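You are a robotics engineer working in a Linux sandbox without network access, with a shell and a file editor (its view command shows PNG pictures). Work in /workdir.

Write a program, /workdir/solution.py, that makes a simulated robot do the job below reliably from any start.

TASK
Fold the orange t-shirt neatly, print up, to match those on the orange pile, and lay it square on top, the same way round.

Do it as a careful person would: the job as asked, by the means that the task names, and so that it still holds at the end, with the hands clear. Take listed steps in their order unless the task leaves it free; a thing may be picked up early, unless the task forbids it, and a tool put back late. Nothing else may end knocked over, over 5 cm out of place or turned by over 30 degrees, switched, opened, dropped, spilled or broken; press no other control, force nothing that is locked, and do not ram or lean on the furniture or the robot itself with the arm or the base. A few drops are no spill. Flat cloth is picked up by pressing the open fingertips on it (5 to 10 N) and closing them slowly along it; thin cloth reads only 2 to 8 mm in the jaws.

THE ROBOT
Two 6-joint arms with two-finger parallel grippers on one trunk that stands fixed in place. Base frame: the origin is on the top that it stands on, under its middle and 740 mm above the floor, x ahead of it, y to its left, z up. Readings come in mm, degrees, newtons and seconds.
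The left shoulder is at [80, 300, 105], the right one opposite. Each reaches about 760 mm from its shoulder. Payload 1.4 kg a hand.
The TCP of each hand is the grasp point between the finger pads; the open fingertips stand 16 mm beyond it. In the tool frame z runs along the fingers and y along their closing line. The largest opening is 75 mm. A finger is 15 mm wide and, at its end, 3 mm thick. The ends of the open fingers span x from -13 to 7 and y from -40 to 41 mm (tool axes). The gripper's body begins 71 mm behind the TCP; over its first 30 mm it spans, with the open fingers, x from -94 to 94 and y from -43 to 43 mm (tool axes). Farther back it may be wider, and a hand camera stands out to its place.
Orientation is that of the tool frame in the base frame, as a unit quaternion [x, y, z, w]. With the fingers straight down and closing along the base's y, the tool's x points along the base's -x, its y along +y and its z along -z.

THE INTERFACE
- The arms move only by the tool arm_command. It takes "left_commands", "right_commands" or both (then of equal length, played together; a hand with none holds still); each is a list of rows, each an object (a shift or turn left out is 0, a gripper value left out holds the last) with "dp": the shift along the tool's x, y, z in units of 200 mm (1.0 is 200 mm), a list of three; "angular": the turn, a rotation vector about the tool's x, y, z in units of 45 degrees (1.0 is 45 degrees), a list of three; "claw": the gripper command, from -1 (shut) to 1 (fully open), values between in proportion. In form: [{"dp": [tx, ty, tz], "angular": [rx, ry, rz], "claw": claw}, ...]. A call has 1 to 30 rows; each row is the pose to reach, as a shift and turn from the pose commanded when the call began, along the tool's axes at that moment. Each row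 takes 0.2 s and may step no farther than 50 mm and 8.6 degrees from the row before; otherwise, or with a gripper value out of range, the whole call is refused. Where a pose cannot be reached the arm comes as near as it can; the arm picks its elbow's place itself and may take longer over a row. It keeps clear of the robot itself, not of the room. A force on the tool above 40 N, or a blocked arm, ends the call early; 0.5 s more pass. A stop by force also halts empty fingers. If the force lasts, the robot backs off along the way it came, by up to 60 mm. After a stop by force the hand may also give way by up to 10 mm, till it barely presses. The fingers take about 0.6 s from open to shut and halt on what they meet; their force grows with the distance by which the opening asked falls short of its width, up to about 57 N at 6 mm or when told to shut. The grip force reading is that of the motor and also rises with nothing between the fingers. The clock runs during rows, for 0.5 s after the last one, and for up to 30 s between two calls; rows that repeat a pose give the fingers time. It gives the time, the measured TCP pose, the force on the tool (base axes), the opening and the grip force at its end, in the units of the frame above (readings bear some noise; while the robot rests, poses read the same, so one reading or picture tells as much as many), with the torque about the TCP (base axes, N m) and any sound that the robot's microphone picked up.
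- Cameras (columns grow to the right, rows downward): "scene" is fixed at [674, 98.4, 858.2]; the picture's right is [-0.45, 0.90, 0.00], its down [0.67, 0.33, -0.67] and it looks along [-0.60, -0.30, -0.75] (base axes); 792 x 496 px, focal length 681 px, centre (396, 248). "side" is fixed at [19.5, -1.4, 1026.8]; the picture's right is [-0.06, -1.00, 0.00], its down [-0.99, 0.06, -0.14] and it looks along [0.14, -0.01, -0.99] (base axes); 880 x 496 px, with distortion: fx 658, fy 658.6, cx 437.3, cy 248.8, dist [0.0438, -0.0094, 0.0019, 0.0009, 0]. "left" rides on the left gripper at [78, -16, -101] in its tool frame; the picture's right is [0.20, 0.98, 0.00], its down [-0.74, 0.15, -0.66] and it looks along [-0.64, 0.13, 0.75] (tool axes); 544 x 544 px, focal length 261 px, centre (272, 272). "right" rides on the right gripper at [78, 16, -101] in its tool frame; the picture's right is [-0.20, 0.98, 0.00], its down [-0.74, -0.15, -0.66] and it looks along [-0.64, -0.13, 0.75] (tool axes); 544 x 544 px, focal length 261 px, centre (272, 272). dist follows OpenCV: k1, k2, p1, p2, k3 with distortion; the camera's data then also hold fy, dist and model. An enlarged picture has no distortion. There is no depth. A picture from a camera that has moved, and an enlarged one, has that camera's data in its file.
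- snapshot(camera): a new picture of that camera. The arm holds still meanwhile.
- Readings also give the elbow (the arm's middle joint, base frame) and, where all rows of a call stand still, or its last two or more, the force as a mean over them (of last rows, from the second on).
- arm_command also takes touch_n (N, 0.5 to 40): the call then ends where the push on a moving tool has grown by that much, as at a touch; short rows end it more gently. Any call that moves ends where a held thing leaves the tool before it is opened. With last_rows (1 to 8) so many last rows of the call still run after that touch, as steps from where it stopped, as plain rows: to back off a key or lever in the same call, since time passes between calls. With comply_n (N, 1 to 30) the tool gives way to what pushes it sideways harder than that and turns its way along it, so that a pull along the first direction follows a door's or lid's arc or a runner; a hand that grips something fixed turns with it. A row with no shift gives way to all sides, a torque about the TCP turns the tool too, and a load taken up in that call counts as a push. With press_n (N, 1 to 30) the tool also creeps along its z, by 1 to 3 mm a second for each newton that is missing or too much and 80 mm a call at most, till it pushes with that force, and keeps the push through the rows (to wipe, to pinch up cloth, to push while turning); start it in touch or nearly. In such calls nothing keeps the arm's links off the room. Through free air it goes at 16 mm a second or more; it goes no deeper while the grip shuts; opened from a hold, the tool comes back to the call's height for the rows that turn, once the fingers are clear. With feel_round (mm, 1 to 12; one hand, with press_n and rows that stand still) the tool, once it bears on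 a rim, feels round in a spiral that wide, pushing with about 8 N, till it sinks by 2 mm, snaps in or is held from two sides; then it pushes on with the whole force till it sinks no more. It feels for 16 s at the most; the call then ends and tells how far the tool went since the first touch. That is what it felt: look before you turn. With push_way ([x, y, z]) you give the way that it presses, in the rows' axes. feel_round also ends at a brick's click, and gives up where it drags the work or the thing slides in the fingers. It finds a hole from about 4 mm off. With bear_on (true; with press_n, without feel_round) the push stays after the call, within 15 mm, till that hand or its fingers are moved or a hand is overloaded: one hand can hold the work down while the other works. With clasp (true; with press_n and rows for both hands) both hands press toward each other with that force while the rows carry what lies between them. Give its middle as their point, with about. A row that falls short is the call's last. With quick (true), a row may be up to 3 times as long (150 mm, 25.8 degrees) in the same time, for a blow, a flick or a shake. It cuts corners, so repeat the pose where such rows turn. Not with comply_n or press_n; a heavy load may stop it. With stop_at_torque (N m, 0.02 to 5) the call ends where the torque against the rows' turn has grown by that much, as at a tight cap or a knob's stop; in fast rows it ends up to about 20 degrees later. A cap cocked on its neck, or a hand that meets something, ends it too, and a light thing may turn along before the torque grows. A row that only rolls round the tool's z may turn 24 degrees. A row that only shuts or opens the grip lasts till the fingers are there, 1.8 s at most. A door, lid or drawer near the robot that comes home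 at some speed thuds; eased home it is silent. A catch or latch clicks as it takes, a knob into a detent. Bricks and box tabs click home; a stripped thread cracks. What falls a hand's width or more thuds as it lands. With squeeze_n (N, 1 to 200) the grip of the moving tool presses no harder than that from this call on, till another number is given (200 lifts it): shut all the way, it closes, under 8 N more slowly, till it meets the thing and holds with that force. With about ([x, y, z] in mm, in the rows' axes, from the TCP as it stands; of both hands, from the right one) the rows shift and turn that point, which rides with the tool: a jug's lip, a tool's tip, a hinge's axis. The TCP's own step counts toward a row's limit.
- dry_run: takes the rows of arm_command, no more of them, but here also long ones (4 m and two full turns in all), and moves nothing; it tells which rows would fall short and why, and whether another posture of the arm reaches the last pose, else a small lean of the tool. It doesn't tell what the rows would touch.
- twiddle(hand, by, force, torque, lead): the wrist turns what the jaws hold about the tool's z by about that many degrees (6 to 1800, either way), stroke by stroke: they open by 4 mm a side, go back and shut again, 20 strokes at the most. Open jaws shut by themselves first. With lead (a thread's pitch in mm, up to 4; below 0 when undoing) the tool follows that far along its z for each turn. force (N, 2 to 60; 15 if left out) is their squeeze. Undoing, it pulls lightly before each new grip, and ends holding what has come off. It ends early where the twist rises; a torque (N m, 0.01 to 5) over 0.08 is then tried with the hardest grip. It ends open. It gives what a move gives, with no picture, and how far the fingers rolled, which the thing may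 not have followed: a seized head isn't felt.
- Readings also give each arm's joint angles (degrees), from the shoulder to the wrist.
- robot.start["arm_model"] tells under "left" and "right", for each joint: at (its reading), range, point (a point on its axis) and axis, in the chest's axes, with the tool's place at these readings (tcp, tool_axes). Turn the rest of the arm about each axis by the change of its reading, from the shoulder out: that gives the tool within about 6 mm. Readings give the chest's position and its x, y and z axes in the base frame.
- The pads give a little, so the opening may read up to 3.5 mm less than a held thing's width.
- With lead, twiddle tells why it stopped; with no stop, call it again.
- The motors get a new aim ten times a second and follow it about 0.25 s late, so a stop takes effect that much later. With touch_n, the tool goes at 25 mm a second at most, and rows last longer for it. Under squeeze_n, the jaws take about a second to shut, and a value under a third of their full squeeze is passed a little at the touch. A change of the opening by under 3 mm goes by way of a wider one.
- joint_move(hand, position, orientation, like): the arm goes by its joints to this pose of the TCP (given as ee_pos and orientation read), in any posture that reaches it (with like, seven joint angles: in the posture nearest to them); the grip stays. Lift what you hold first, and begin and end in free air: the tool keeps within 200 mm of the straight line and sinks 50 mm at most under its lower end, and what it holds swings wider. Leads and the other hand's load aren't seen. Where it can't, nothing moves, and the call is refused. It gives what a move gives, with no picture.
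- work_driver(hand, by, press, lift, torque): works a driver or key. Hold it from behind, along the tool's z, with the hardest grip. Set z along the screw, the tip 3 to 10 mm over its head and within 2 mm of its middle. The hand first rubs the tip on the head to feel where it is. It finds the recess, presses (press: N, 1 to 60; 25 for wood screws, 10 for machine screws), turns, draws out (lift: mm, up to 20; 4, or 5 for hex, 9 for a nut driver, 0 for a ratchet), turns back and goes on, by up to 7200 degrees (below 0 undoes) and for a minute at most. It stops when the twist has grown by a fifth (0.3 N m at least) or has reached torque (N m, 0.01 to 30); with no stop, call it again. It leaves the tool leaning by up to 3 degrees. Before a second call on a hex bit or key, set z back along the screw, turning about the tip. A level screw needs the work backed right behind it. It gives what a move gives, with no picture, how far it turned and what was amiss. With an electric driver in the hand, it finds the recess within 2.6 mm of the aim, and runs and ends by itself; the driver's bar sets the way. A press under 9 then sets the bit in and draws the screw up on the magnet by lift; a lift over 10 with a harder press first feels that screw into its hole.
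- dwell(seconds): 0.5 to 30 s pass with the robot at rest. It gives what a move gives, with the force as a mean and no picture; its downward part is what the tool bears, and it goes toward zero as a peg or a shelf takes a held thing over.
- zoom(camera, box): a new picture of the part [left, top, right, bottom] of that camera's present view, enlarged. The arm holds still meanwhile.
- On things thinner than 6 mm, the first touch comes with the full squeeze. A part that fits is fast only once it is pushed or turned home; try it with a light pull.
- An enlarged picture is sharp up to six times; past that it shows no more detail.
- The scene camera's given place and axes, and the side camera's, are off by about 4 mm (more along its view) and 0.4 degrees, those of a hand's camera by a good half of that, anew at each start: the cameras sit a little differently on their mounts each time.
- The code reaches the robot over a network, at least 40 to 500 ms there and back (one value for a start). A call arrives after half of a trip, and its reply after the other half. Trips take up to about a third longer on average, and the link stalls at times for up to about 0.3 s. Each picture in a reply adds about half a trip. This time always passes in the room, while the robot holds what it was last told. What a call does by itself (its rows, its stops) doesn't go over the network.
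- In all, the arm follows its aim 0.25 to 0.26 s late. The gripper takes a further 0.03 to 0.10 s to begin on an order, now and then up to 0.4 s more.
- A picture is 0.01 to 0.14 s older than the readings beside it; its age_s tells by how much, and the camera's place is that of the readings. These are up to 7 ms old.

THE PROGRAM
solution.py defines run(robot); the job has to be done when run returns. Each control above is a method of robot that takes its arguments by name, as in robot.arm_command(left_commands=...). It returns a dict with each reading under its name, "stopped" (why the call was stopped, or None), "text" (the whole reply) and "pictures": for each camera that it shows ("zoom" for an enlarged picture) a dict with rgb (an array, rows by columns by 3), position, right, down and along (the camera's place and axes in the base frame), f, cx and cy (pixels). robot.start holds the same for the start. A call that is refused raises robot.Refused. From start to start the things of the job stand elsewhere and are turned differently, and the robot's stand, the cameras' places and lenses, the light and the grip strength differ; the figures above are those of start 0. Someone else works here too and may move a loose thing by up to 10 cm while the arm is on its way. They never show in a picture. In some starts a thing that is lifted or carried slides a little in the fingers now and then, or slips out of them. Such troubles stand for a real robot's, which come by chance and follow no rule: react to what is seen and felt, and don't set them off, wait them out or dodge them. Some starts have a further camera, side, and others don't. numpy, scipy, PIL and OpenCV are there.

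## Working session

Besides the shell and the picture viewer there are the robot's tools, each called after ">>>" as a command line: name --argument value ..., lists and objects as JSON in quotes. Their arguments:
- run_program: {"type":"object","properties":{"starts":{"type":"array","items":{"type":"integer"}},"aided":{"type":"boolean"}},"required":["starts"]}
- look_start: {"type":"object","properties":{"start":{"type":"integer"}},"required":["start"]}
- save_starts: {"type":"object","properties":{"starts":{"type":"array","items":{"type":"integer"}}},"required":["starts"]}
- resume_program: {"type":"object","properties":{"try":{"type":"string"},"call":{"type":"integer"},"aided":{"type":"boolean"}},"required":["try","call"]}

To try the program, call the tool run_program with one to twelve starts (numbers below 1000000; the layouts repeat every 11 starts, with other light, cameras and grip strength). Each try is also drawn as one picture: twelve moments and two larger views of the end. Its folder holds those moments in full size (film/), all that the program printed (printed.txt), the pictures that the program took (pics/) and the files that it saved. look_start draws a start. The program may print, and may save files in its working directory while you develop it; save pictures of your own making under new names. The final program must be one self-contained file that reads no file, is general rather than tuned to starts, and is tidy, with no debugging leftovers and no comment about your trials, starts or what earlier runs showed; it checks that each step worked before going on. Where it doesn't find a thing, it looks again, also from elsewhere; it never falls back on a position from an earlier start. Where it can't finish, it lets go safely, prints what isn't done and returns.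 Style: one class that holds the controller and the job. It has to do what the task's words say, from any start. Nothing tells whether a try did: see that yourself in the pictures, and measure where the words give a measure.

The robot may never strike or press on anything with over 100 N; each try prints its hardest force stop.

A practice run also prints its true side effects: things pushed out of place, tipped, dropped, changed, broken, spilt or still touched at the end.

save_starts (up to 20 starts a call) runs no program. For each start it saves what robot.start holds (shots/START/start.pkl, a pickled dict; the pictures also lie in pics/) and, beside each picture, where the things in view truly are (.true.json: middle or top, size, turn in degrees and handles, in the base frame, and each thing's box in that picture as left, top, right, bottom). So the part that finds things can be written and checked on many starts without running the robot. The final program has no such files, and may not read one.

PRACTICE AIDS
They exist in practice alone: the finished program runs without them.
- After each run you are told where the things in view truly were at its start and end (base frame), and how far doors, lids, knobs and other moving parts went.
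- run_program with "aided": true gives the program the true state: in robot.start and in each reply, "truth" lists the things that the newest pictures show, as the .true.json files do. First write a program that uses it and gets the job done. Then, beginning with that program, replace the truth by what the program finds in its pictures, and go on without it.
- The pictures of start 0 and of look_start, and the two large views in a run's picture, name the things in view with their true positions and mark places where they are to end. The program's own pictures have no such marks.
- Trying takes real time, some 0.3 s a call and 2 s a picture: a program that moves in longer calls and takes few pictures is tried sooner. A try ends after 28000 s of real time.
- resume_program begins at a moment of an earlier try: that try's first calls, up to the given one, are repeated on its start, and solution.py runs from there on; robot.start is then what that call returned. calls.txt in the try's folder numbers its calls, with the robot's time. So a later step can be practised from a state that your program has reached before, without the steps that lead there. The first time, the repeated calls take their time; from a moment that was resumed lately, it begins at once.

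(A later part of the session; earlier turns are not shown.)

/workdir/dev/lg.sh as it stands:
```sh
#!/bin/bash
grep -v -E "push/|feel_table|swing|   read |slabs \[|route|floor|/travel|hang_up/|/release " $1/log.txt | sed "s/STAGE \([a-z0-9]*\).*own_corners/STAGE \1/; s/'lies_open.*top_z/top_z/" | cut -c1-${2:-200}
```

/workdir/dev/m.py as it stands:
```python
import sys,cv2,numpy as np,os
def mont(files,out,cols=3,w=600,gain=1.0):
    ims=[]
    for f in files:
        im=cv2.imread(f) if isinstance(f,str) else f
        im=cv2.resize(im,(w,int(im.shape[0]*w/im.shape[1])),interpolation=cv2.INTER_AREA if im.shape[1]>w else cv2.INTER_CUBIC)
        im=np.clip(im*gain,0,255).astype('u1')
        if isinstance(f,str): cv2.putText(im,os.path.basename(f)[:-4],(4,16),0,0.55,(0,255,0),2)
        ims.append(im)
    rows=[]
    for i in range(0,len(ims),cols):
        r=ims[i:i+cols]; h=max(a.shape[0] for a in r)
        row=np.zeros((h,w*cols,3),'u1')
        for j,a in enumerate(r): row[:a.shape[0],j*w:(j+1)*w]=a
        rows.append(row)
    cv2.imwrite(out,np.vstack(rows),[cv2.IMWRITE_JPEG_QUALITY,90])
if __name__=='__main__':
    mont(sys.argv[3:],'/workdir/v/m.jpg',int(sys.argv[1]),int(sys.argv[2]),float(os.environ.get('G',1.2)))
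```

```bash
cd /workdir; ls runs/024*/ | head -120; dev/lg.sh runs/024_start18 | cut -c1-260 | tail -150
```

```text
a017.jpg
a017.pkl
a018.jpg
a018.pkl
a033.jpg
a033.pkl
a034.jpg
a034.pkl
a050.jpg
a050.pkl
a051.jpg
a051.pkl
a132.jpg
a132.pkl
a133.jpg
a133.pkl
calls.txt
film
film.png
h011.jpg
h011.pkl
h080.jpg
h080.pkl
h082.jpg
h082.pkl
h091.jpg
h091.pkl
h093.jpg
h093.pkl
h095.jpg
h095.pkl
h108.jpg
h108.pkl
h110.jpg
h110.pkl
h122.jpg
h122.pkl
h124.jpg
h124.pkl
h128.jpg
h128.pkl
h129.jpg
h129.pkl
h135.jpg
h135.pkl
h136.jpg
h136.pkl
log.txt
pics
printed.txt
solution.py
v014_make_packet.pkl
v014_make_packet.png
v030_make_packet.pkl
v030_make_packet.png
v045_fold.pkl
v045_fold.png
v076_fold.pkl
v076_fold.png
v127_stack.pkl
v127_stack.png
z023_hang.jpg
z039_flap_side.jpg
z039_flap_side.pkl
z040_flap_scene.jpg
z040_flap_scene.pkl
z046_strip_side.jpg
z046_strip_side.pkl
z047_strip_scene.jpg
z047_strip_scene.pkl
z061_drawn_side.jpg
z061_drawn_side.pkl
z062_drawn_scene.jpg
z062_drawn_scene.pkl
z070_half_side.jpg
z070_half_side.pkl
z071_half_scene.jpg
z071_half_scene.pkl
z077_packet_side.jpg
z077_packet_side.pkl
z078_packet_scene.jpg
z078_packet_scene.pkl
z139_hang_side.jpg
z139_hang_side.pkl
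z140_hang_scene.jpg
z140_hang_scene.pkl
z149_lay1_side.jpg
z149_lay1_side.pkl
z150_lay1_scene.jpg
z150_lay1_scene.pkl
z157_end_side.jpg
z157_end_side.pkl
z158_end_scene.jpg
z158_end_scene.pkl
#5 job/job 2 t=178/3 l[320, 345, 360] F[-2, -1, -6] w45.1 r[320, -346, 360] F[-2, 2, -6] w45.4 
edge 602.0 602.0 [216.6, -552.7, -1.7] -1 -1
   T [[211, -193, 6], [415, -240, 16], [547, 106, 1], [318, 154, 8]] [293, 232, 2] 0.7 28.0
   look make_packet area 131888 print 644
   fit -90 [304.1, 249.4, -95.3] -3.4 8.1 8.4
   NOTE near [-117.1, -103.9] [-118.3, -118.6, -117.1, -117.2, -113.7, -112.0, -108.3, -104.4, -102.7, -95.1]
   aim left [0.2, 2.7]
   aim right [-6.9, -4.5]
#19 pinch/pinch 15 t=200/37 l[403, 190, 56] F[0, 0, -3] w3.1 r[370, -200, 55] F[-1, 0, -2] w3.1 
   PINCH None ('left', [401, 193], -95, [0, 0]) ('right', [371, -203], 84, [0, 0])
   span 461.3
#25 turn_over/lay_sideways 27 t=214/97 l[189, 265, 39] F[1, -1, 0] w3.1 r[186, -165, 34] F[3, 3, 0] w2.8 
   T [[432, -165, 2], [231, -180, 18], [317, 182, 9], [499, 177, 1]] [271, 284, 4] 0.8 31.0
   look make_packet area 136368 print 0
   fit -90 [264.0, 300.0, -87.8] -5.3 8.9 9.3
   NOTE near [-109.4, -111.2] [-106.4, -107.9, -109.5, -109.0, -110.6, -112.1, -111.7, -111.2, -110.7, -110.3, -109.8]
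   aim left [-4.6, 4.8]
   aim right [-5.1, -7.2]
#35 pinch/pinch 15 t=231/126 l[486, 159, 34] F[-5, 4, -1] w3.4 r[410, -135, 27] F[-2, -2, -2] w2.2 
   PINCH None ('left', [503, 161], -107, [1, 4]) ('right', [430, -136], 92, [0, 0])
#36 pinch_any/pinch_any 5 t=233/135 r[437, -124, 81] F[-5, -2, 1] w55.4 
#37 pinch/pinch 14 t=237/157 r[409, -135, 29] F[-3, -2, -2] w3.1 
   PINCH None ('right', [430, -136], 92, [0, 0])
#38 fold/fold_far_side 17 t=242/186 l[267, 152, 35] F[4, -2, 1] w3.4 r[345, -137, 30] F[5, 2, 0] w3.1 
   STAGE flap': [[359.0, -169.0, 12.0], [249.0, -182.0, 18.0], [325.0, 179.0, 6.0], [273.0, 168.0, 14.0]], 'lies_open': 0.52, 'neck': [279.0, 278.0, 4.0]}
   T [[320, -164, 34], [248, -181, 18], [325, 179, 6], [244, 167, 33]] [279, 278, 4] 0.5 40.0
   look fold area 92392 print 0
   measured [266.7, 288.8, -89.0] 473.1 w 196.9 [[-99, -102, -100, -99, -102, -99, -97, -96, -95, -91, -92], [98, 99, 101, 100, 103, 103, 102, 99, 94, 92, 85]]
   STAGE strip': [[320.0, -164.0, 34.0], [248.0, -181.0, 18.0], [325.0, 179.0, 6.0], [244.0, 167.0, 33.0]], 'lies_open': 0.52, 'neck': [279.0, 278.0, 4.0]}
   neat True
   aim left [-4.3, 12.9]
   aim right [-13.5, -23.0]
#52 pinch/pinch 16 t=267/250 l[351, -180, 49] F[-3, 7, -1] w2.5 r[198, -145, 35] F[0, 0, -2] w3.9 
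   PINCH None ('left', [345, -173], -34, [24, -16]) ('right', [197, -153], 9, [39, 6])
#53 pinch_any/pinch_any 5 t=269/258 l[353, -182, 83] F[-2, 6, 0] w54.3 
#54 pinch/pinch 15 t=283/320 l[349, -184, 50] F[-5, 8, -1] w2.8 
   PINCH None ('left', [345, -173], -34, [24, -16])
#55 fold_in_half/follow 2 t=285/328 l[361, -186, 56] F[6, -10, 2] w3.1 r[181, -160, 73] F[3, 0, -3] w3.9 
#56 fold_in_half/follow 3 t=286/334 l[370, -209, 123] F[-4, 3, -2] w2.8 r[189, -176, 122] F[0, 0, -2] w3.9 
#57 fold_in_half/follow 2 t=287/340 l[365, -220, 160] F[5, -7, 5] w2.8 r[186, -196, 166] F[0, 0, -3] w3.9 
#58 fold_in_half/follow 2 t=289/347 l[365, -234, 214] F[-2, 1, 0] w2.8 r[188, -215, 212] F[0, 0, -5] w3.9 
   NOTE drawn [2.7, -157.8] 309 [252.4, 137.9, -89.0] {'right': np.float64(-100.61325018732504), 'left': np.float64(93.44849609465689)}
   STAGE drawn': [[331.0, -212.0, 199.0], [227.0, -228.0, 207.0], [312.0, 31.0, 6.0], [231.0, 16.0, 33.0]], 'lies_open': 0.43, 'neck': [263.0, 129.0, 4.0]}
#63 fold_in_half/follow 3 t=292/364 l[351, -179, 200] F[3, -6, 4] w2.8 r[165, -146, 205] F[2, -2, -4] w3.9 
#64 fold_in_half/follow 3 t=293/370 l[355, -117, 202] F[5, -6, 3] w2.8 r[165, -94, 208] F[2, -2, -3] w3.9 
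#65 fold_in_half/follow 3 t=295/377 l[356, -62, 168] F[5, -5, 2] w2.8 r[168, -41, 181] F[2, 1, 2] w3.9 
#66 fold_in_half/follow 7 t=297/385 l[353, -9, 124] F[4, -3, 0] w2.8 r[168, 22, 122] F[1, -5, -2] w3.9 
#67 fold_in_half/follow 3 t=298/392 l[350, 38, 91] F[0, 0, 1] w2.8 r[160, 55, 78] F[2, 3, 0] w3.9 
#68 fold_in_half/follow 3 t=300/398 l[347, 87, 28] F[4, -3, 0] w2.8 r[163, 111, 43] F[0, -6, 1] w3.9 
#69 fold_in_half/follow 1 t=301/403 l[347, 88, 28] F[1, -1, -2] w2.8 r[163, 117, 43] F[1, -3, 3] w3.9 
   STAGE half': [[356.0, 85.0, 12.0], [214.0, 105.0, 41.0], [308.0, 40.0, 5.0], [221.0, 60.0, 19.0]], 'lies_open': 0.28, 'neck': [279.0, 143.0, 4.0]}
   T [[364, 96, 16], [232, 149, 12], [311, 52, 5], [224, 73, 21]] [286, 157, 4] 0.3 49.0
   look fold area 50072 print 0
   measured [279.5, 171.2, -101.4] 250.5 w 212.2 [[-98, -101, -101, -102, -103, -104, -104, -105, -104, -106, -107, -106, -106, -109, -110, -110, -111, -110, -111], [102, 100, 112, 113, 112, 112, 113,
   STAGE packet': [[364.0, 96.0, 16.0], [232.0, 149.0, 12.0], [311.0, 52.0, 5.0], [224.0, 73.0, 21.0]], 'lies_open': 0.29, 'neck': [286.0, 157.0, 4.0]}
   neat True
   push 73 149 skew -13 lean 5 from [227.5, -544.8, -2.2]
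   push 73 149 skew -14 lean 5 from [227.8, -544.2, -1.5]
   push 73 141 skew -18 lean 5 from [261.4, -418.2, 2.5]
   T [[364, 96, 16], [232, 149, 12], [311, 52, 5], [224, 73, 21]] [286, 157, 4] 0.3 49.0
   look stack area 50084 print 0
   measured [280.7, 167.4, -102.1] 245.7 w 212.1 [[-104, -106, -106, -106, -107, -107, -106, -106, -105, -106, -105, -105, -105, -105, -105, -105, -105, -105], [94, 106, 106, 109, 109, 110, 111, 111, 
   neat True
   aim left [0.2, 27.0]
   aim right [0.0, -14.9]
#134 pinch/pinch 16 t=403/539 l[190, 116, 35] F[1, 0, -3] w5.6 r[347, 127, 37] F[-3, -6, -1] w7.6 
   PINCH None ('left', [187, 126], -20, [37, -13]) ('right', [342, 130], 19, [28, 10])
#137 stack/lay_on_pile 30 t=411/585 l[319, -118, 313] F[-3, 7, -8] w5.3 r[397, -254, 310] F[5, -1, 6] w7.3 
#138 stack/lay_on_pile 6 t=413/595 l[395, -196, 300] F[-5, 8, -8] w5.3 r[412, -354, 300] F[-3, 2, -4] w7.0 
   STAGE hang': [[421.0, -345.0, 287.0], [416.0, -214.0, 297.0], [402.0, -319.0, 238.0], [399.0, -255.0, 234.0]], 'lies_open': 0.11, 'neck': [453.0, -283.0, 279.0]}
#141 lay_on_pile/follow 1 t=415/607 l[401, -206, 286] F[-6, 10, -8] w5.3 r[419, -350, 288] F[-1, 1, -1] w7.0 
#142 lay_on_pile/follow 2 t=416/613 l[401, -202, 271] F[0, 0, 2] w5.3 r[418, -349, 263] F[0, 0, 2] w7.0 
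#143 lay_on_pile/follow 3 t=418/621 l[365, -208, 202] F[5, -8, 4] w5.3 r[383, -351, 222] F[5, -3, 2] w7.0 
#144 lay_on_pile/follow 3 t=419/629 l[320, -215, 202] F[-2, 5, -4] w5.3 r[339, -360, 192] F[4, -2, 2] w7.0 
#145 lay_on_pile/follow 3 t=421/640 l[280, -217, 167] F[0, 0, 1] w5.3 r[294, -359, 158] F[4, -2, 1] w7.0 
#146 lay_on_pile/follow 3 t=422/648 l[241, -217, 109] F[1, -4, 1] w5.3 r[254, -363, 115] F[3, -2, 0] w7.0 
#147 lay_on_pile/follow 3 t=424/659 l[209, -229, 79] F[3, -6, 3] w5.3 r[214, -367, 78] F[3, -2, 2] w7.0 
#148 lay_on_pile/follow 1 t=425/666 l[198, -231, 79] F[2, -6, 3] w5.3 r[212, -368, 76] F[3, -2, 3] w7.0 
   STAGE lay1': [[222.0, -353.0, 68.0], [216.0, -242.0, 62.0], [238.0, -325.0, 54.0], [243.0, -279.0, 52.0]], 'lies_open': 0.19, 'neck': [239.0, -291.0, 102.0]}
   TROUBLE stack the right hand cannot reach [ 175. -372.  117.  -52.    7.   20.   26.]
#151 attempt/recover 3 t=427/684 r[208, -370, 73] F[3, -2, 2] w45.1 
#152 recover/attempt 5 t=429/695 r[200, -375, 191] F[1, 2, -3] w45.1 
#153 attempt/recover 3 t=435/724 l[187, -229, 77] F[1, -3, 1] w45.4 
#154 recover/attempt 3 t=436/731 l[189, -232, 228] F[0, 3, -1] w45.4 
#155 joint_move []
#156 joint_move []
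```

```bash
cd /workdir/runs/024_start18; python3 ../../dev/m.py 3 640 z046_strip_side.jpg z047_strip_scene.jpg z061_drawn_side.jpg z062_drawn_scene.jpg z070_half_side.jpg z071_half_scene.jpg z077_packet_side.jpg z078_packet_scene.jpg; cp /workdir/v/m.jpg /workdir/v/m1.jpg; python3 ../../dev/m.py 3 640 a132.jpg a133.jpg z139_hang_side.jpg z140_hang_scene.jpg z149_lay1_side.jpg z150_lay1_scene.jpg z157_end_side.jpg z158_end_scene.jpg; cp /workdir/v/m.jpg /workdir/v/m2.jpg
```

```text
(no output)
```

View /workdir/v/m1.jpg

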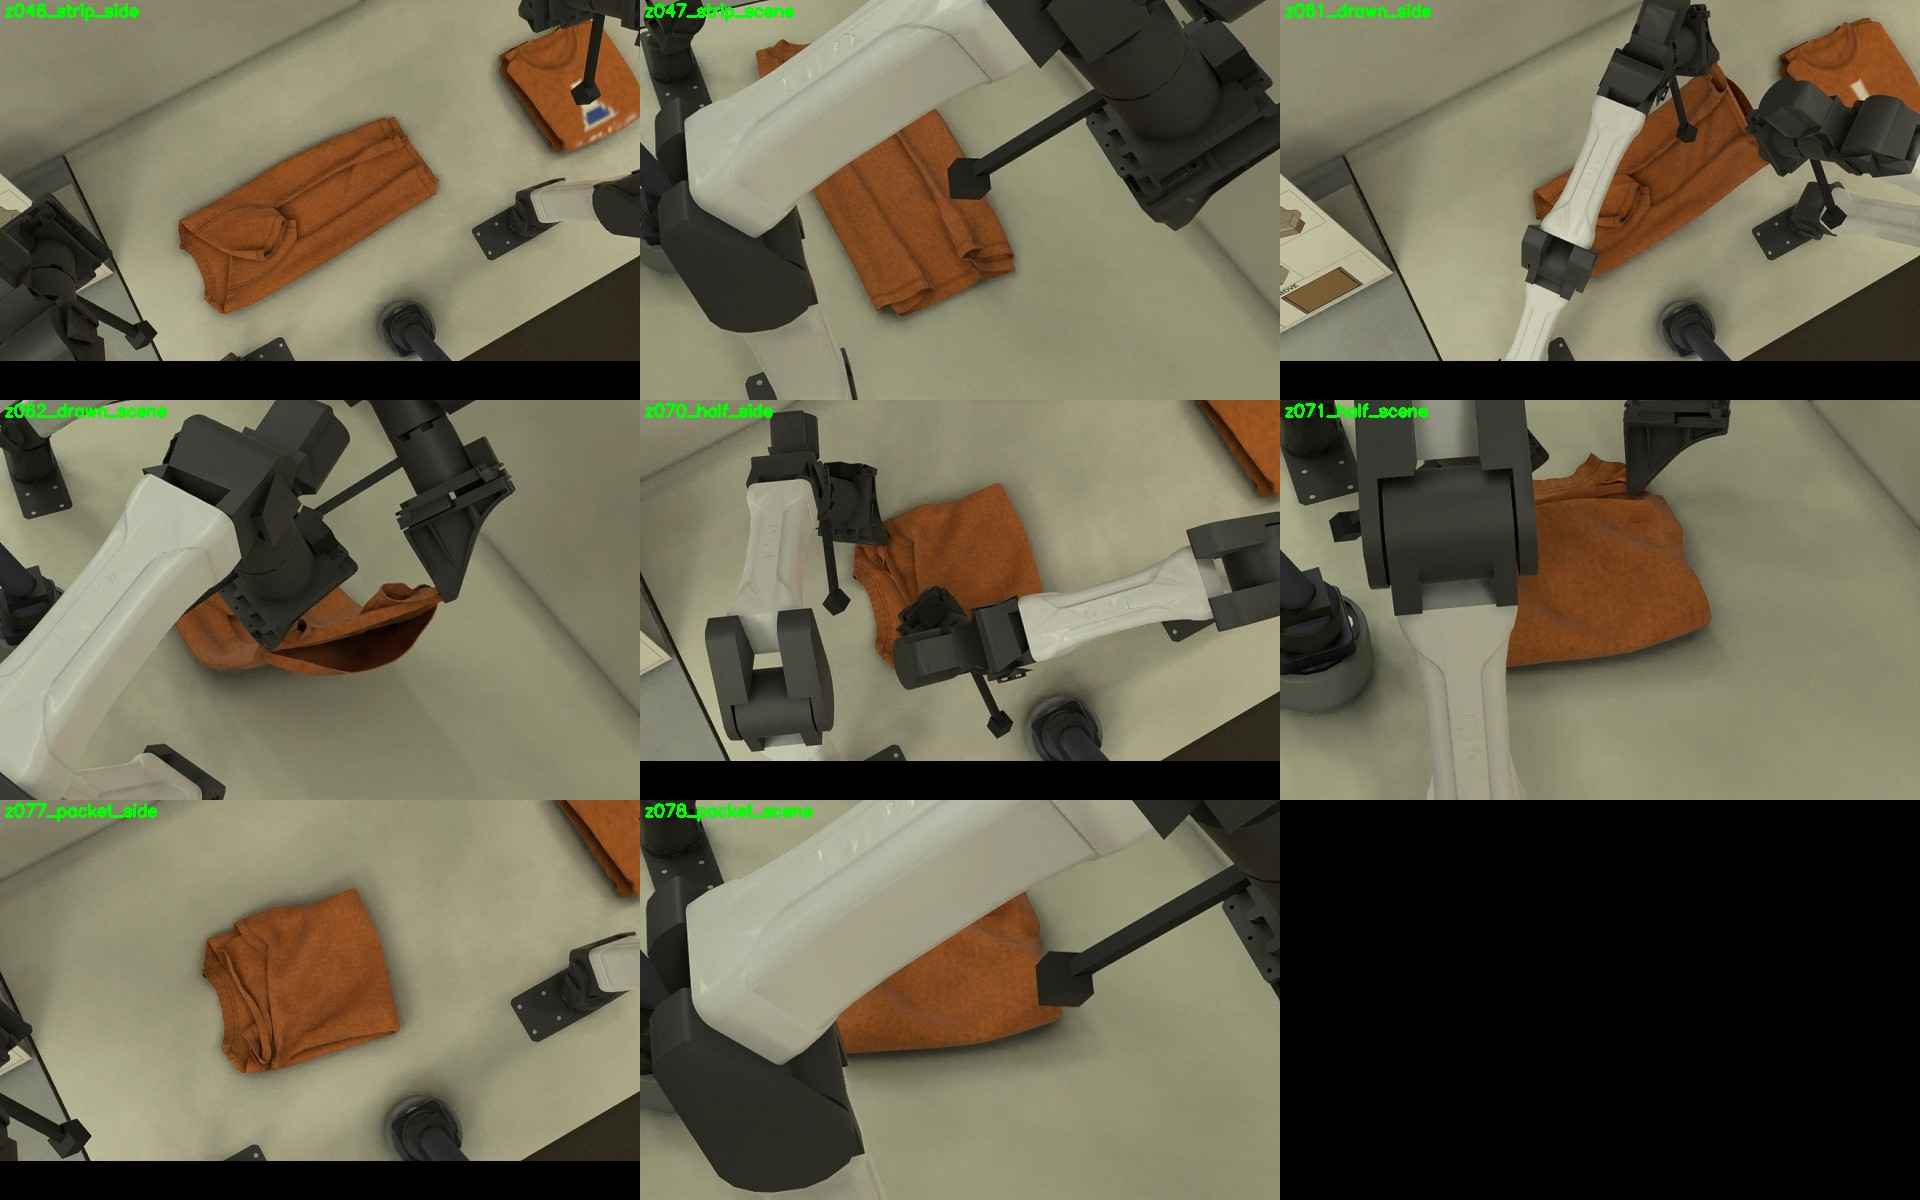

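View /workdir/v/m2.jpg

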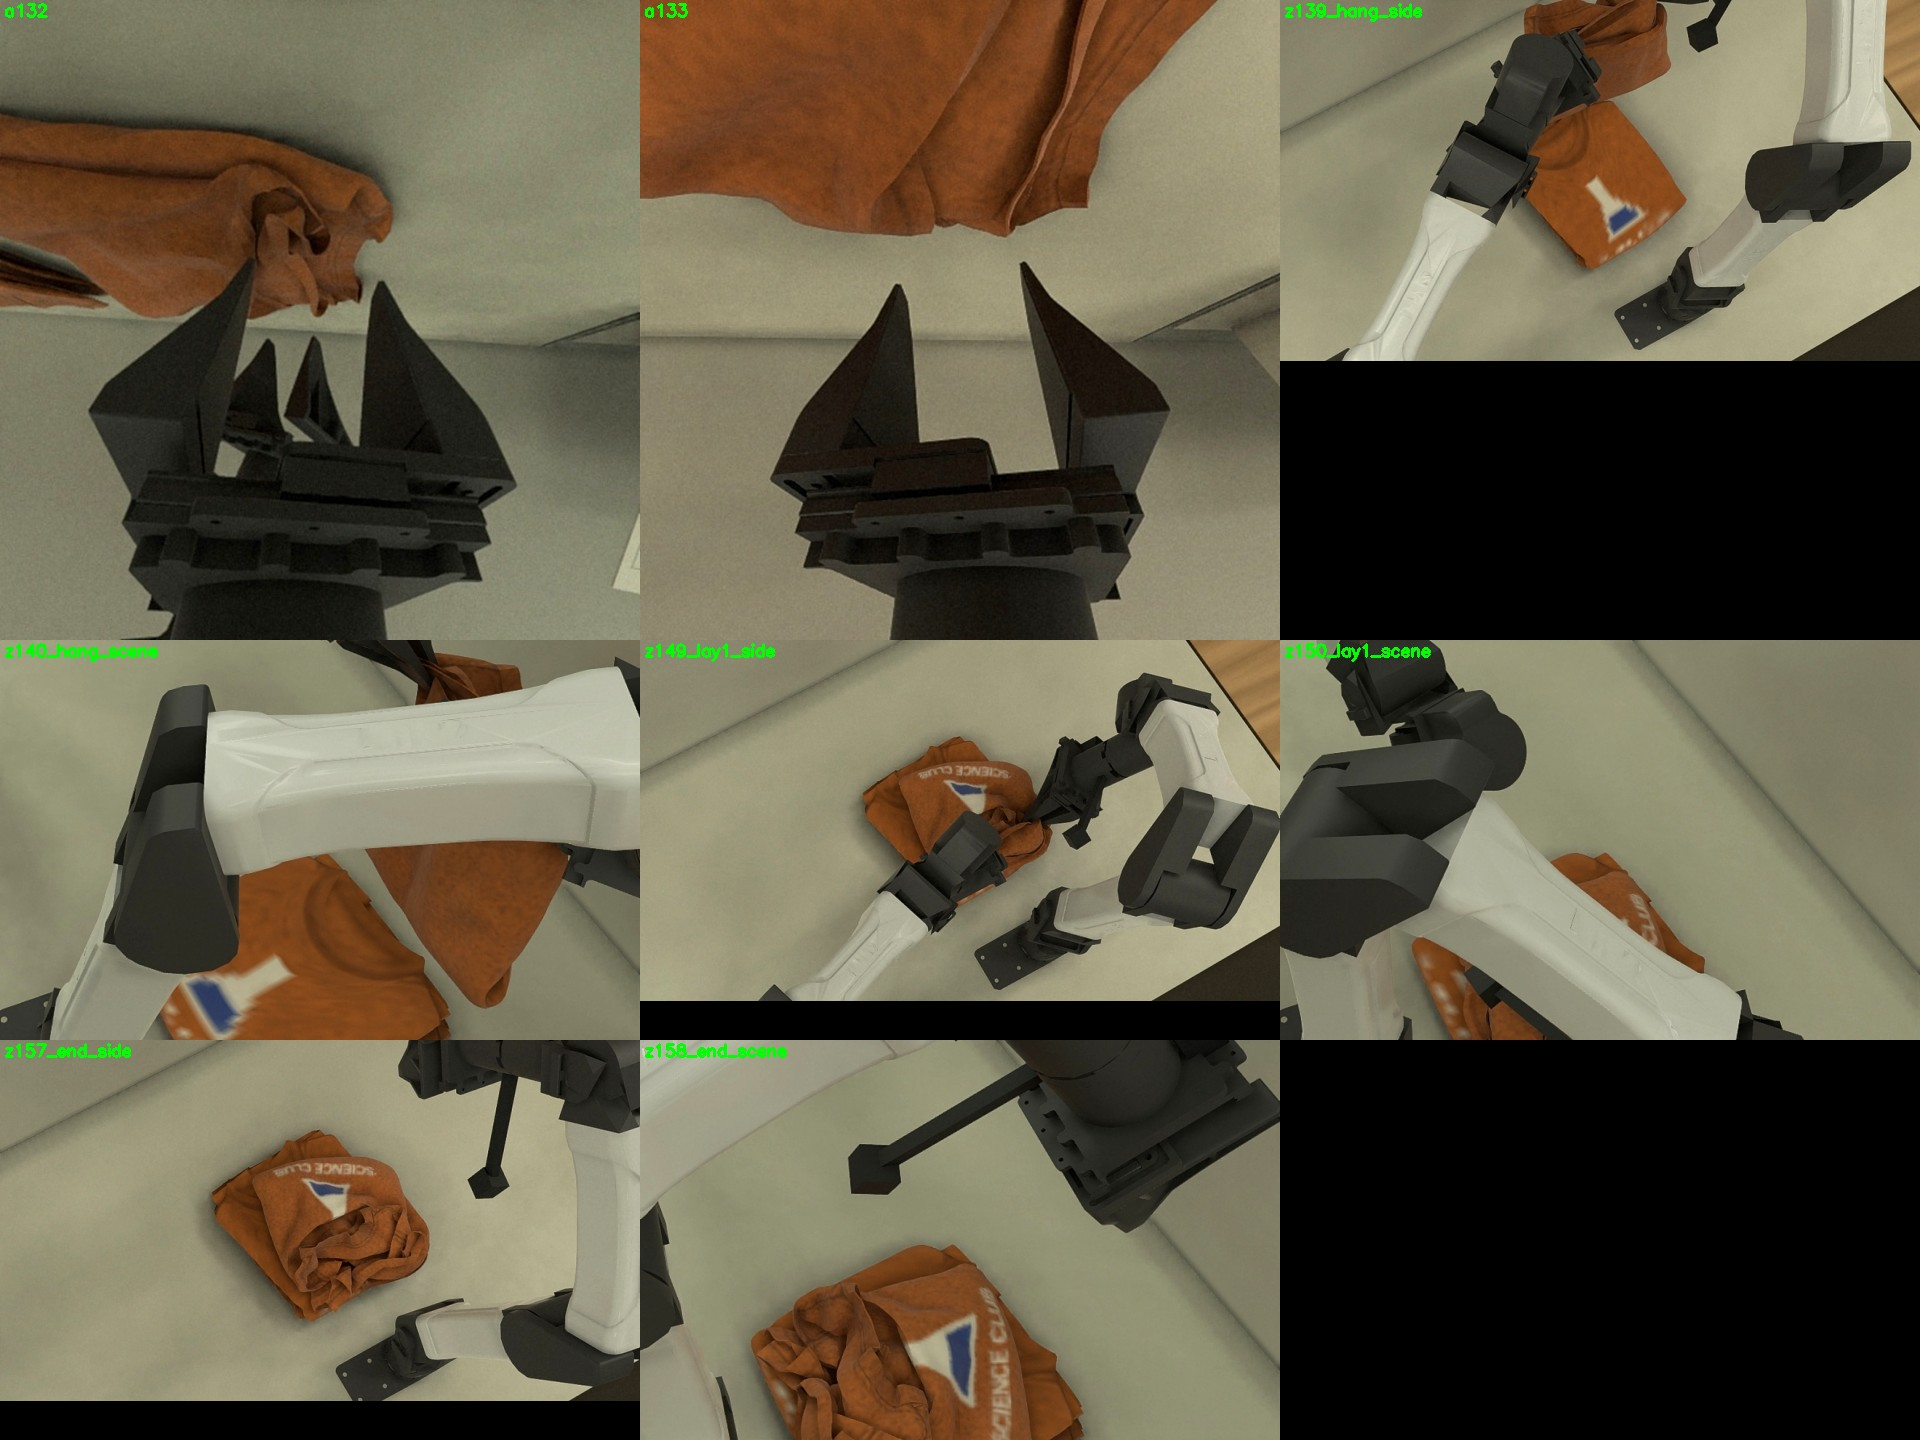

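```bash
cd /workdir; ls runs | tail -30; grep -n "def \|\"\"\"" src_v7b/d_job.py | sed -n 18,80p; ls runs/023*/ runs/022*/ runs/021*/ | grep '^z.*jpg'
```

```text
015_start17
016_start11
016_start12
016_start13
016_start14
016_start15
016_start16
016_start17
016_start18
016_start19
016_start20
016_start21
017_start11
017_start12
017_start13
017_start14
017_start15
017_start16
017_start17
017_start18
017_start19
017_start20
017_start21
018_start18
019_start18
020_start18
021_start18
022_start18
023_start18
024_start18
112:    def fold_line(self, view, lie):
113:        """Points on the cloth along the fold line of one side, from the shoulder to the hem."""
121:    def lay_sideways(self, span, path, slant=0, shift=0):
122:        """Move the held side of the shirt through (x, z, extra height of the collar's end) points, and let go."""
134:    def turn_sideways(self, view, lie):
135:        """With the hem in both hands, trade one corner for the other side's shoulder and lay the shirt sideways."""
146:    def open_out(self, view, attempt):
147:        """Work round the shirt till it lies flat from its hem, then lay it sideways; false where that fails."""
166:    def hang_by_fold_line(self, view, lie, exactly=False):
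167:        """Pinch both ends of the far side's fold line and lift the shirt, so that this side drops behind it."""
175:    def turn_over(self, view, lie):
176:        """Lay the shirt on its other face."""
179:    def fold_sides(self, view, lie):
180:        """From print up: lay one side on the table and the body back over it, with the other side hanging under.
183:        """
188:    def measure_strip(self, view):
189:        """The folded strip: its lie and length, its near and far edges slice by slice, and where the print lies on it."""
206:    def neat(strip):
207:        """Whether the strip will give a neat shirt. Its hem end counts less, since that settles as it hangs."""
212:    def make_strip(self):
213:        """Get the shirt flat and both its sides folded under it; gives the strip, or None."""
234:    def fold_strip(self, view, lie):
235:        """Fold the sides under and give the strip; one that is not neat is opened again."""
248:    def near_hand(self):
252:    def on_packet(pose, point):
253:        """A point (towards the collar, to the left of that) of a folded shirt at pose (x, y, heading of the collar)."""
257:    def in_packet(pose, points):
260:    def beyond(self, pose, points):
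261:        """How far points lie outside a folded shirt at that pose."""
264:    def viewpoint(self, hand, centre, radius):
265:        """A goal from which the hand's camera sees a disc past the fingers, as nearly from above as may be."""
287:    def overlook(self, hand, near, top, radius=185):
288:        """The folded shirt near a place, from above: its pose and its points as (towards the collar, left); or None."""
297:    def find_pile(self):
298:        """Look for the pile on both sides of the robot; it settles which way round the shirt is folded."""
310:    def locate_top(self, top):
311:        """The pile's uppermost shirt, as overlook gives it. Its print is also read from close by, where tilt does not tell."""
328:    def locate_pile(self):
329:        """Update the pile's pose; gives the points of all that is orange there."""
335:    def stroke(self, pose, shift):
336:        """How the near hand slides the pile by a shift, its fingers square to a side and in line with the middle.
339:        """
359:    def next_stroke(self, goal):
360:        """The shift that begins the best way of one or two strokes round the arm's foot to a pose; None where none helps."""
380:    def feel_table(self, hand, goal):
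381:        """Lower the fingertips to a goal on the table; gives the height that they read there, or None on the pile."""
392:    def push(self, begin, end):
393:        """Push the pile's lowest shirt along, with the open fingertips just clear of the table, where they would jam."""
411:    def slide_pile(self, goal):
412:        """Slide the pile as near to a pose as strokes bring it; gives its points as last seen."""
428:    def fetch_pile(self, strip):
429:        """Slide the pile up to the strip, where both hands reach it."""
440:    def return_pile(self):
441:        """Slide the pile back to where it stood; true where it is there."""
447:    def stop(self, fold, z, grips, yaws):
448:        """The hands' (place, yaw) for holding the shirt with its fold's middle and its collar's heading at `fold`."""
452:    def lay_on_pile(self, begin, held, target, grips, again):
453:        """Lift the shirt by its fold and lay it on the pile, collar first; gives the hands' last goals.
456:        """
484:    def sight_pile(self):
485:        """For each fixed camera that shows the pile's print, how far that lies from where the near hand found it."""
493:    def misfit(self, strip):
494:        """How the folded shirt lies on the pile: the shift and turn that it is off by, and its worst measure in mm."""
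z023_hang.jpg
z029_strip_side.jpg
z030_strip_scene.jpg
z065_hang_side.jpg
z066_hang_scene.jpg
z070_lay4_side.jpg
z071_lay4_scene.jpg
z077_lay1_side.jpg
z078_lay1_scene.jpg
z087_laid_side.jpg
z088_laid_scene.jpg
z025_hang.jpg
z031_strip_side.jpg
z032_strip_scene.jpg
z067_hang_side.jpg
z068_hang_scene.jpg
z072_lay4_side.jpg
z073_lay4_scene.jpg
z079_lay1_side.jpg
z080_lay1_scene.jpg
z089_laid_side.jpg
z090_laid_scene.jpg
z095_hang_side.jpg
z096_hang_scene.jpg
z100_lay4_side.jpg
z101_lay4_scene.jpg
z107_lay1_side.jpg
z108_lay1_scene.jpg
z117_laid_side.jpg
z118_laid_scene.jpg
z123_hang_side.jpg
z124_hang_scene.jpg
z128_lay4_side.jpg
z129_lay4_scene.jpg
z135_lay1_side.jpg
z136_lay1_scene.jpg
z145_laid_side.jpg
z146_laid_scene.jpg
z187_end_side.jpg
z023_hang.jpg
z037_flap_side.jpg
z038_flap_scene.jpg
z044_strip_side.jpg
z045_strip_scene.jpg
z057_drawn_side.jpg
z058_drawn_scene.jpg
z066_half_side.jpg
z067_half_scene.jpg
z073_packet_side.jpg
z074_packet_scene.jpg
z128_hang_side.jpg
z129_hang_scene.jpg
z138_lay1_side.jpg
z139_lay1_scene.jpg
z157_end_side.jpg
z158_end_scene.jpg
```

```bash
cd /workdir; sed -n 166,246p src_v7b/d_job.py; sed -n 447,540p src_v7b/d_job.py; grep -n "^[A-Z_, ]* = " src_v7b/a_head.py | tail -12; cd runs; python3 ../dev/m.py 3 640 021_start18/z029_strip_side.jpg 021_start18/z065_hang_side.jpg 021_start18/z066_hang_scene.jpg 021_start18/z070_lay4_side.jpg 021_start18/z071_lay4_scene.jpg 021_start18/z077_lay1_side.jpg 021_start18/z087_laid_side.jpg 021_start18/z088_laid_scene.jpg 022_start18/z031_strip_side.jpg 022_start18/z089_laid_side.jpg 022_start18/z090_laid_scene.jpg 022_start18/z145_laid_side.jpg
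```

```text
    def hang_by_fold_line(self, view, lie, exactly=False):
        """Pinch both ends of the far side's fold line and lift the shirt, so that this side drops behind it."""
        hem_hand = HANDS[self.hem_side < 0]
        line = self.fold_line(view, lie)
        if not self.pinch_any({OTHER[hem_hand]: (line[8], lie[2]), hem_hand: (line[-12], lie[2] + 180)},
                              play=10, least=TWO_LAYERS, view=exactly and view):
            raise RuntimeError('the side could not be pinched')
        return self.hang_up(450, creased=True)

    def turn_over(self, view, lie):
        """Lay the shirt on its other face."""
        self.lay_sideways(self.hang_by_fold_line(view, lie), SIDEWAYS)

    def fold_sides(self, view, lie):
        """From print up: lay one side on the table and the body back over it, with the other side hanging under.

        The strip is laid turned towards the pile and off its side, which leaves room for the hands and for the pile.
        """
        far = min(self.edge - 25, self.wall - 95, 432)
        path = np.array(Z_FOLD) + [far, 0, 0]
        self.lay_sideways(self.hang_by_fold_line(view, lie, exactly=True), path, 12 * self.pile_side, -40 * self.pile_side)

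    def measure_strip(self, view):
        """The folded strip: its lie and length, its near and far edges slice by slice, and where the print lies on it."""
        lie = np.array([0., 0, 90 * self.hem_side + 12 * self.pile_side])
        for _ in range(2):
            across, down = self.in_pattern(lie, view['points']).T
            top, bottom = np.percentile(down, [.2, 99])
            if bottom - top < 330:
                raise RuntimeError('the sides did not fold under')
            levels = np.arange(top + 55, bottom - 15, 10)
            edges = np.array([[side(across[np.abs(down - level) < 3]) for side in (np.min, np.max)] for level in levels])
            slope, middle = np.polyfit(levels - top, edges.mean(1), 1)
            lie[:2] = self.on_table(lie, [middle, top])
            lie[2] -= self.hem_side * np.degrees(np.arctan(slope))
        flask = self.find_flask(view)
        return {'lie': lie, 'length': bottom - top + 4, 'edges': edges - edges.mean(),
                'flask': np.full(2, np.inf) if flask is None else self.in_pattern(lie, flask)}

    @staticmethod
    def neat(strip):
        """Whether the strip will give a neat shirt. Its hem end counts less, since that settles as it hangs."""
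        upper, widths = strip['edges'][:22], np.ptp(strip['edges'], axis=1)
        return (strip['length'] > HEM[1] - 30 and abs(strip['flask'][0]) < 15 and widths.max() < STRIP_WIDTH + 50
                and np.abs(widths[:22] - STRIP_WIDTH).max() < 22 and ((upper - np.median(upper, 0)) * [-1, 1]).max() < 12)

    def make_strip(self):
        """Get the shirt flat and both its sides folded under it; gives the strip, or None."""
        turns = None
        for attempt in range(14):
            view = self.look()
            lie, slack, body, sleeves = self.fit_pattern(view, 90 * self.hem_side, False)
            flask = self.find_flask(view)
            off = self.in_pattern(lie, flask)[0] if flask is not None else 0
            flat = body < 20 and abs(slack) < 25 and sleeves < 45
            if turns is None and flat:
                turns = 0
            if turns is None or turns > 4 or body > 45 or slack > 130 or abs(off) > 50:
                turns = 0 if self.attempt(self.open_out, view, attempt) else None
                continue
            lie[:2] = self.on_table(lie, [.8 * off, 0])
            turns += 1
            if view['print'].sum() < 120 or not flat:
                self.attempt(self.turn_over, view, lie)
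            elif strip := self.attempt(self.fold_strip, view, lie):
                return strip
        return None

    def fold_strip(self, view, lie):
        """Fold the sides under and give the strip; one that is not neat is opened again."""
        self.fold_sides(view, lie)
        view = self.look(10)
        strip = self.measure_strip(view)
        if self.neat(strip):
            return strip
        far = np.median(strip['edges'][:, 1])
        self.turn_over(view, np.r_[self.on_table(strip['lie'], [far - 9 - STRIP_WIDTH / 2, 0]), strip['lie'][2]])
        return None

    # --------------------------------------------------------------- the pile

    def stop(self, fold, z, grips, yaws):
        """The hands' (place, yaw) for holding the shirt with its fold's middle and its collar's heading at `fold`."""
        tips = {hand: np.r_[self.on_packet(fold, grips[hand]), z] for hand in HANDS}
        return {hand: (tip, self.rolled(hand, tip, yaws[hand] + fold[2])) for hand, tip in tips.items()}

    def lay_on_pile(self, begin, held, target, grips, again):
        """Lift the shirt by its fold and lay it on the pile, collar first; gives the hands' last goals.

        `begin` and `target` are the fold's middle and the collar's heading; `held` and `grips` the hands' places from there.
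        """
        yaws = {hand: self.aim[hand][3] - begin[2] for hand in HANDS}
        target = np.r_[target[:2], begin[2] + wrap(target[2] - begin[2])]
        folds = [np.r_[self.on_packet(target, (back, 0)), target[2]] for back, _ in ARC]
        laying = [self.stop(fold, PILE_TOP + z, grips, yaws) for fold, (_, z) in zip(folds, ARC)]
        if again:
            lifting = laying[:0:-1]
        else:
            lifting = [self.stop(begin, z, held, yaws) for z in (100, 150, 200, 250)]
            lifting += [self.stop(begin + k * (folds[0] - begin), PILE_TOP + ARC[0][1] + 8,
                                  {hand: held[hand] + k * (grips[hand] - held[hand]) for hand in HANDS}, yaws)
                        for k in np.arange(0, 1, .1)]
        legs = self.keep_apart(lifting + laying)
        self.move(*({**leg, 'step': 25} for leg in legs[:len(lifting) + 1]))
        self.stage('hang', self.pile)
        near, far, along = self.near_hand, OTHER[self.near_hand], np.r_[towards(target[2] + 90), 0]
        for leg in legs[len(lifting) + 1:] + legs[-1:]:
            lags = {hand: self.lag(hand) for hand in HANDS}
            lags[far] += (lags[near] - lags[far]) @ along * along  # Along the fold one hand leads, the other keeps it taut.
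            self.move({**{hand: {**leg[hand], 'at': leg[hand]['at'] + .8 * lags[hand]} for hand in HANDS}, 'step': 25})
            if leg is legs[-5]:
                self.stage('lay4', self.pile)
            if not all(map(self.holds, HANDS)):
                raise RuntimeError('the shirt slipped from a hand')
        self.stage('lay1', self.pile)
        self.release(jaw=28)
        return legs[-1]

    def sight_pile(self):
        """For each fixed camera that shows the pile's print, how far that lies from where the near hand found it."""
        expected, shifts = self.on_packet(self.pile, FLASK), []
        for camera in self.cameras:
            flask, collar, _ = self.read_print(self.snapshot(camera), expected, PILE_TOP)
            if collar is not None and np.linalg.norm(flask - expected) < 45 and abs(wrap(collar - self.pile[2])) < 8:
                shifts.append(flask - expected)
        return shifts

    def misfit(self, strip):
        """How the folded shirt lies on the pile: the shift and turn that it is off by, and its worst measure in mm."""
        seen, points = self.locate_top(PACKET_TOP)
        self.swing(self.near_hand, self.resting(self.near_hand))
        self.top, self.offset = PACKET_TOP, np.r_[self.in_packet(self.pile, seen[:2]), wrap(seen[2] - self.pile[2])]
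        size = np.array([FOLDED_LENGTH, FOLDED_WIDTH]) / 2
        outline = np.percentile(self.in_packet(self.pile, self.on_packet(seen, points.T[..., None])), [.2, 99.8], axis=0)
        over = outline * [[-1], [1]] - size
        flask = self.in_packet(self.pile, self.on_packet(seen, FLASK))
        flask -= [size[0] - strip['flask'][1], self.hem_side * strip['flask'][0]]
        shift = (flask + over[1] - over[0]) / 2
        worst = max(over.max(), .8 * np.abs(flask).max(), 2 * abs(self.offset[2]), over.sum(0).max() - 8)
        self.note('laid', self.offset, 'flask', flask, 'over', over, worst)
        return np.r_[shift, self.offset[2] / 2], worst

    def stack(self, strip):
        """Fold the strip in half onto the pile, and lay it again where it is off; true where it lies square."""
        self.fetch_pile(strip)
        view, shifts = self.look(10), self.sight_pile()
        strip = self.measure_strip(view)
        if not self.neat(strip):
            raise RuntimeError('the folded sides have come open')
        lie, edges, far = strip['lie'], strip['edges'][17:22].mean(0), OTHER[self.near_hand]
        begin = np.r_[self.on_table(lie, (edges.mean(), FOLDED_LENGTH + 2)), lie[2] + 180]
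        grips = {hand: np.array([0, self.hem_side * way * max(np.ptp(edges) / 2 - INSET, 55)])
                 for hand, way in ((far, -1), (self.near_hand, 1))}
        errors = self.pinch_any({hand: (self.on_packet(begin, grip), lie[2] + 90) for hand, grip in grips.items()},
                                play=17, least=FOUR_LAYERS, view=view)
        if not errors:
            raise RuntimeError('the middle could not be pinched')
        held = {hand: grip - self.in_packet(begin, begin[:2] + errors[hand]) for hand, grip in grips.items()}
        shift = (shifts or self.sight_pile() or [0])[0] - errors[far]
        grips[far] = grips[far] + 12 * unit(grips[far]) + self.in_packet(self.pile, self.pile[:2] + shift)
        target = np.r_[self.on_packet(self.pile, (6 - FOLDED_LENGTH / 2, 0)), self.pile[2]]
        for count in range(3):
            goals = self.lay_on_pile(begin, held, target, grips, count > 0)
            off, worst = self.misfit(strip)
            if worst < self.RELAY or worst > 60 or count == 2:
                break
            if not self.attempt(self.pinch_fold, goals):
                worst = self.misfit(strip)[1]
                break
            begin = np.r_[target[:2], begin[2] + wrap(target[2] - begin[2])]
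            target = np.r_[self.on_packet(target, -off), target[2] - off[2]]
        return worst < 24

    RELAY = 20

26:MAP_X, MAP_Y = np.meshgrid(np.arange(680, -200, -CELL), np.arange(860, -860, -CELL), indexing='ij')
29:COLLAR, SHOULDER, SLEEVE_TIP, CUFF, ARMPIT, HEM = map(np.array, (
31:PATTERN = np.array([(0, 13), (30, 10), COLLAR, (60, 12), SHOULDER, (206, 85),
33:FOLDED_WIDTH, FOLDED_LENGTH = 215., 244.
34:STRIP_WIDTH = 194.  # With its sides folded under; it spreads a little when it is folded in half.
35:INSET = 38.  # Of the grips on the strip. Held nearer to its edges, the hanging sleeves pull the side folds open.
36:TWO_LAYERS, FOUR_LAYERS = 2.65, 3.4  # The least that the jaws read on them.
37:SIDEWAYS = [(560, 430, 0), (560, 365, 0), (385, 190, 0), (200, 32, 0)]  # The hands' way in laying it on its side.
38:Z_FOLD = [(-75, 422, 0), (-75, 365, 0), (-224, 182, 32), (-135, 138, 34), (-58, 98, 36), (-10, 50, 16), (3, 26, 0)]
39:ARC = [(185, 270), (185, 248), (185, 222), (150, 194), (112, 160), (72, 118), (35, 72), (0, 24)]  # Onto the pile.
40:FLASK = np.array([-73., 5])  # The blue of the print on a shirt of the pile, as (towards the collar, left).
41:PILE_TOP, PACKET_TOP = 41., 72.
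```

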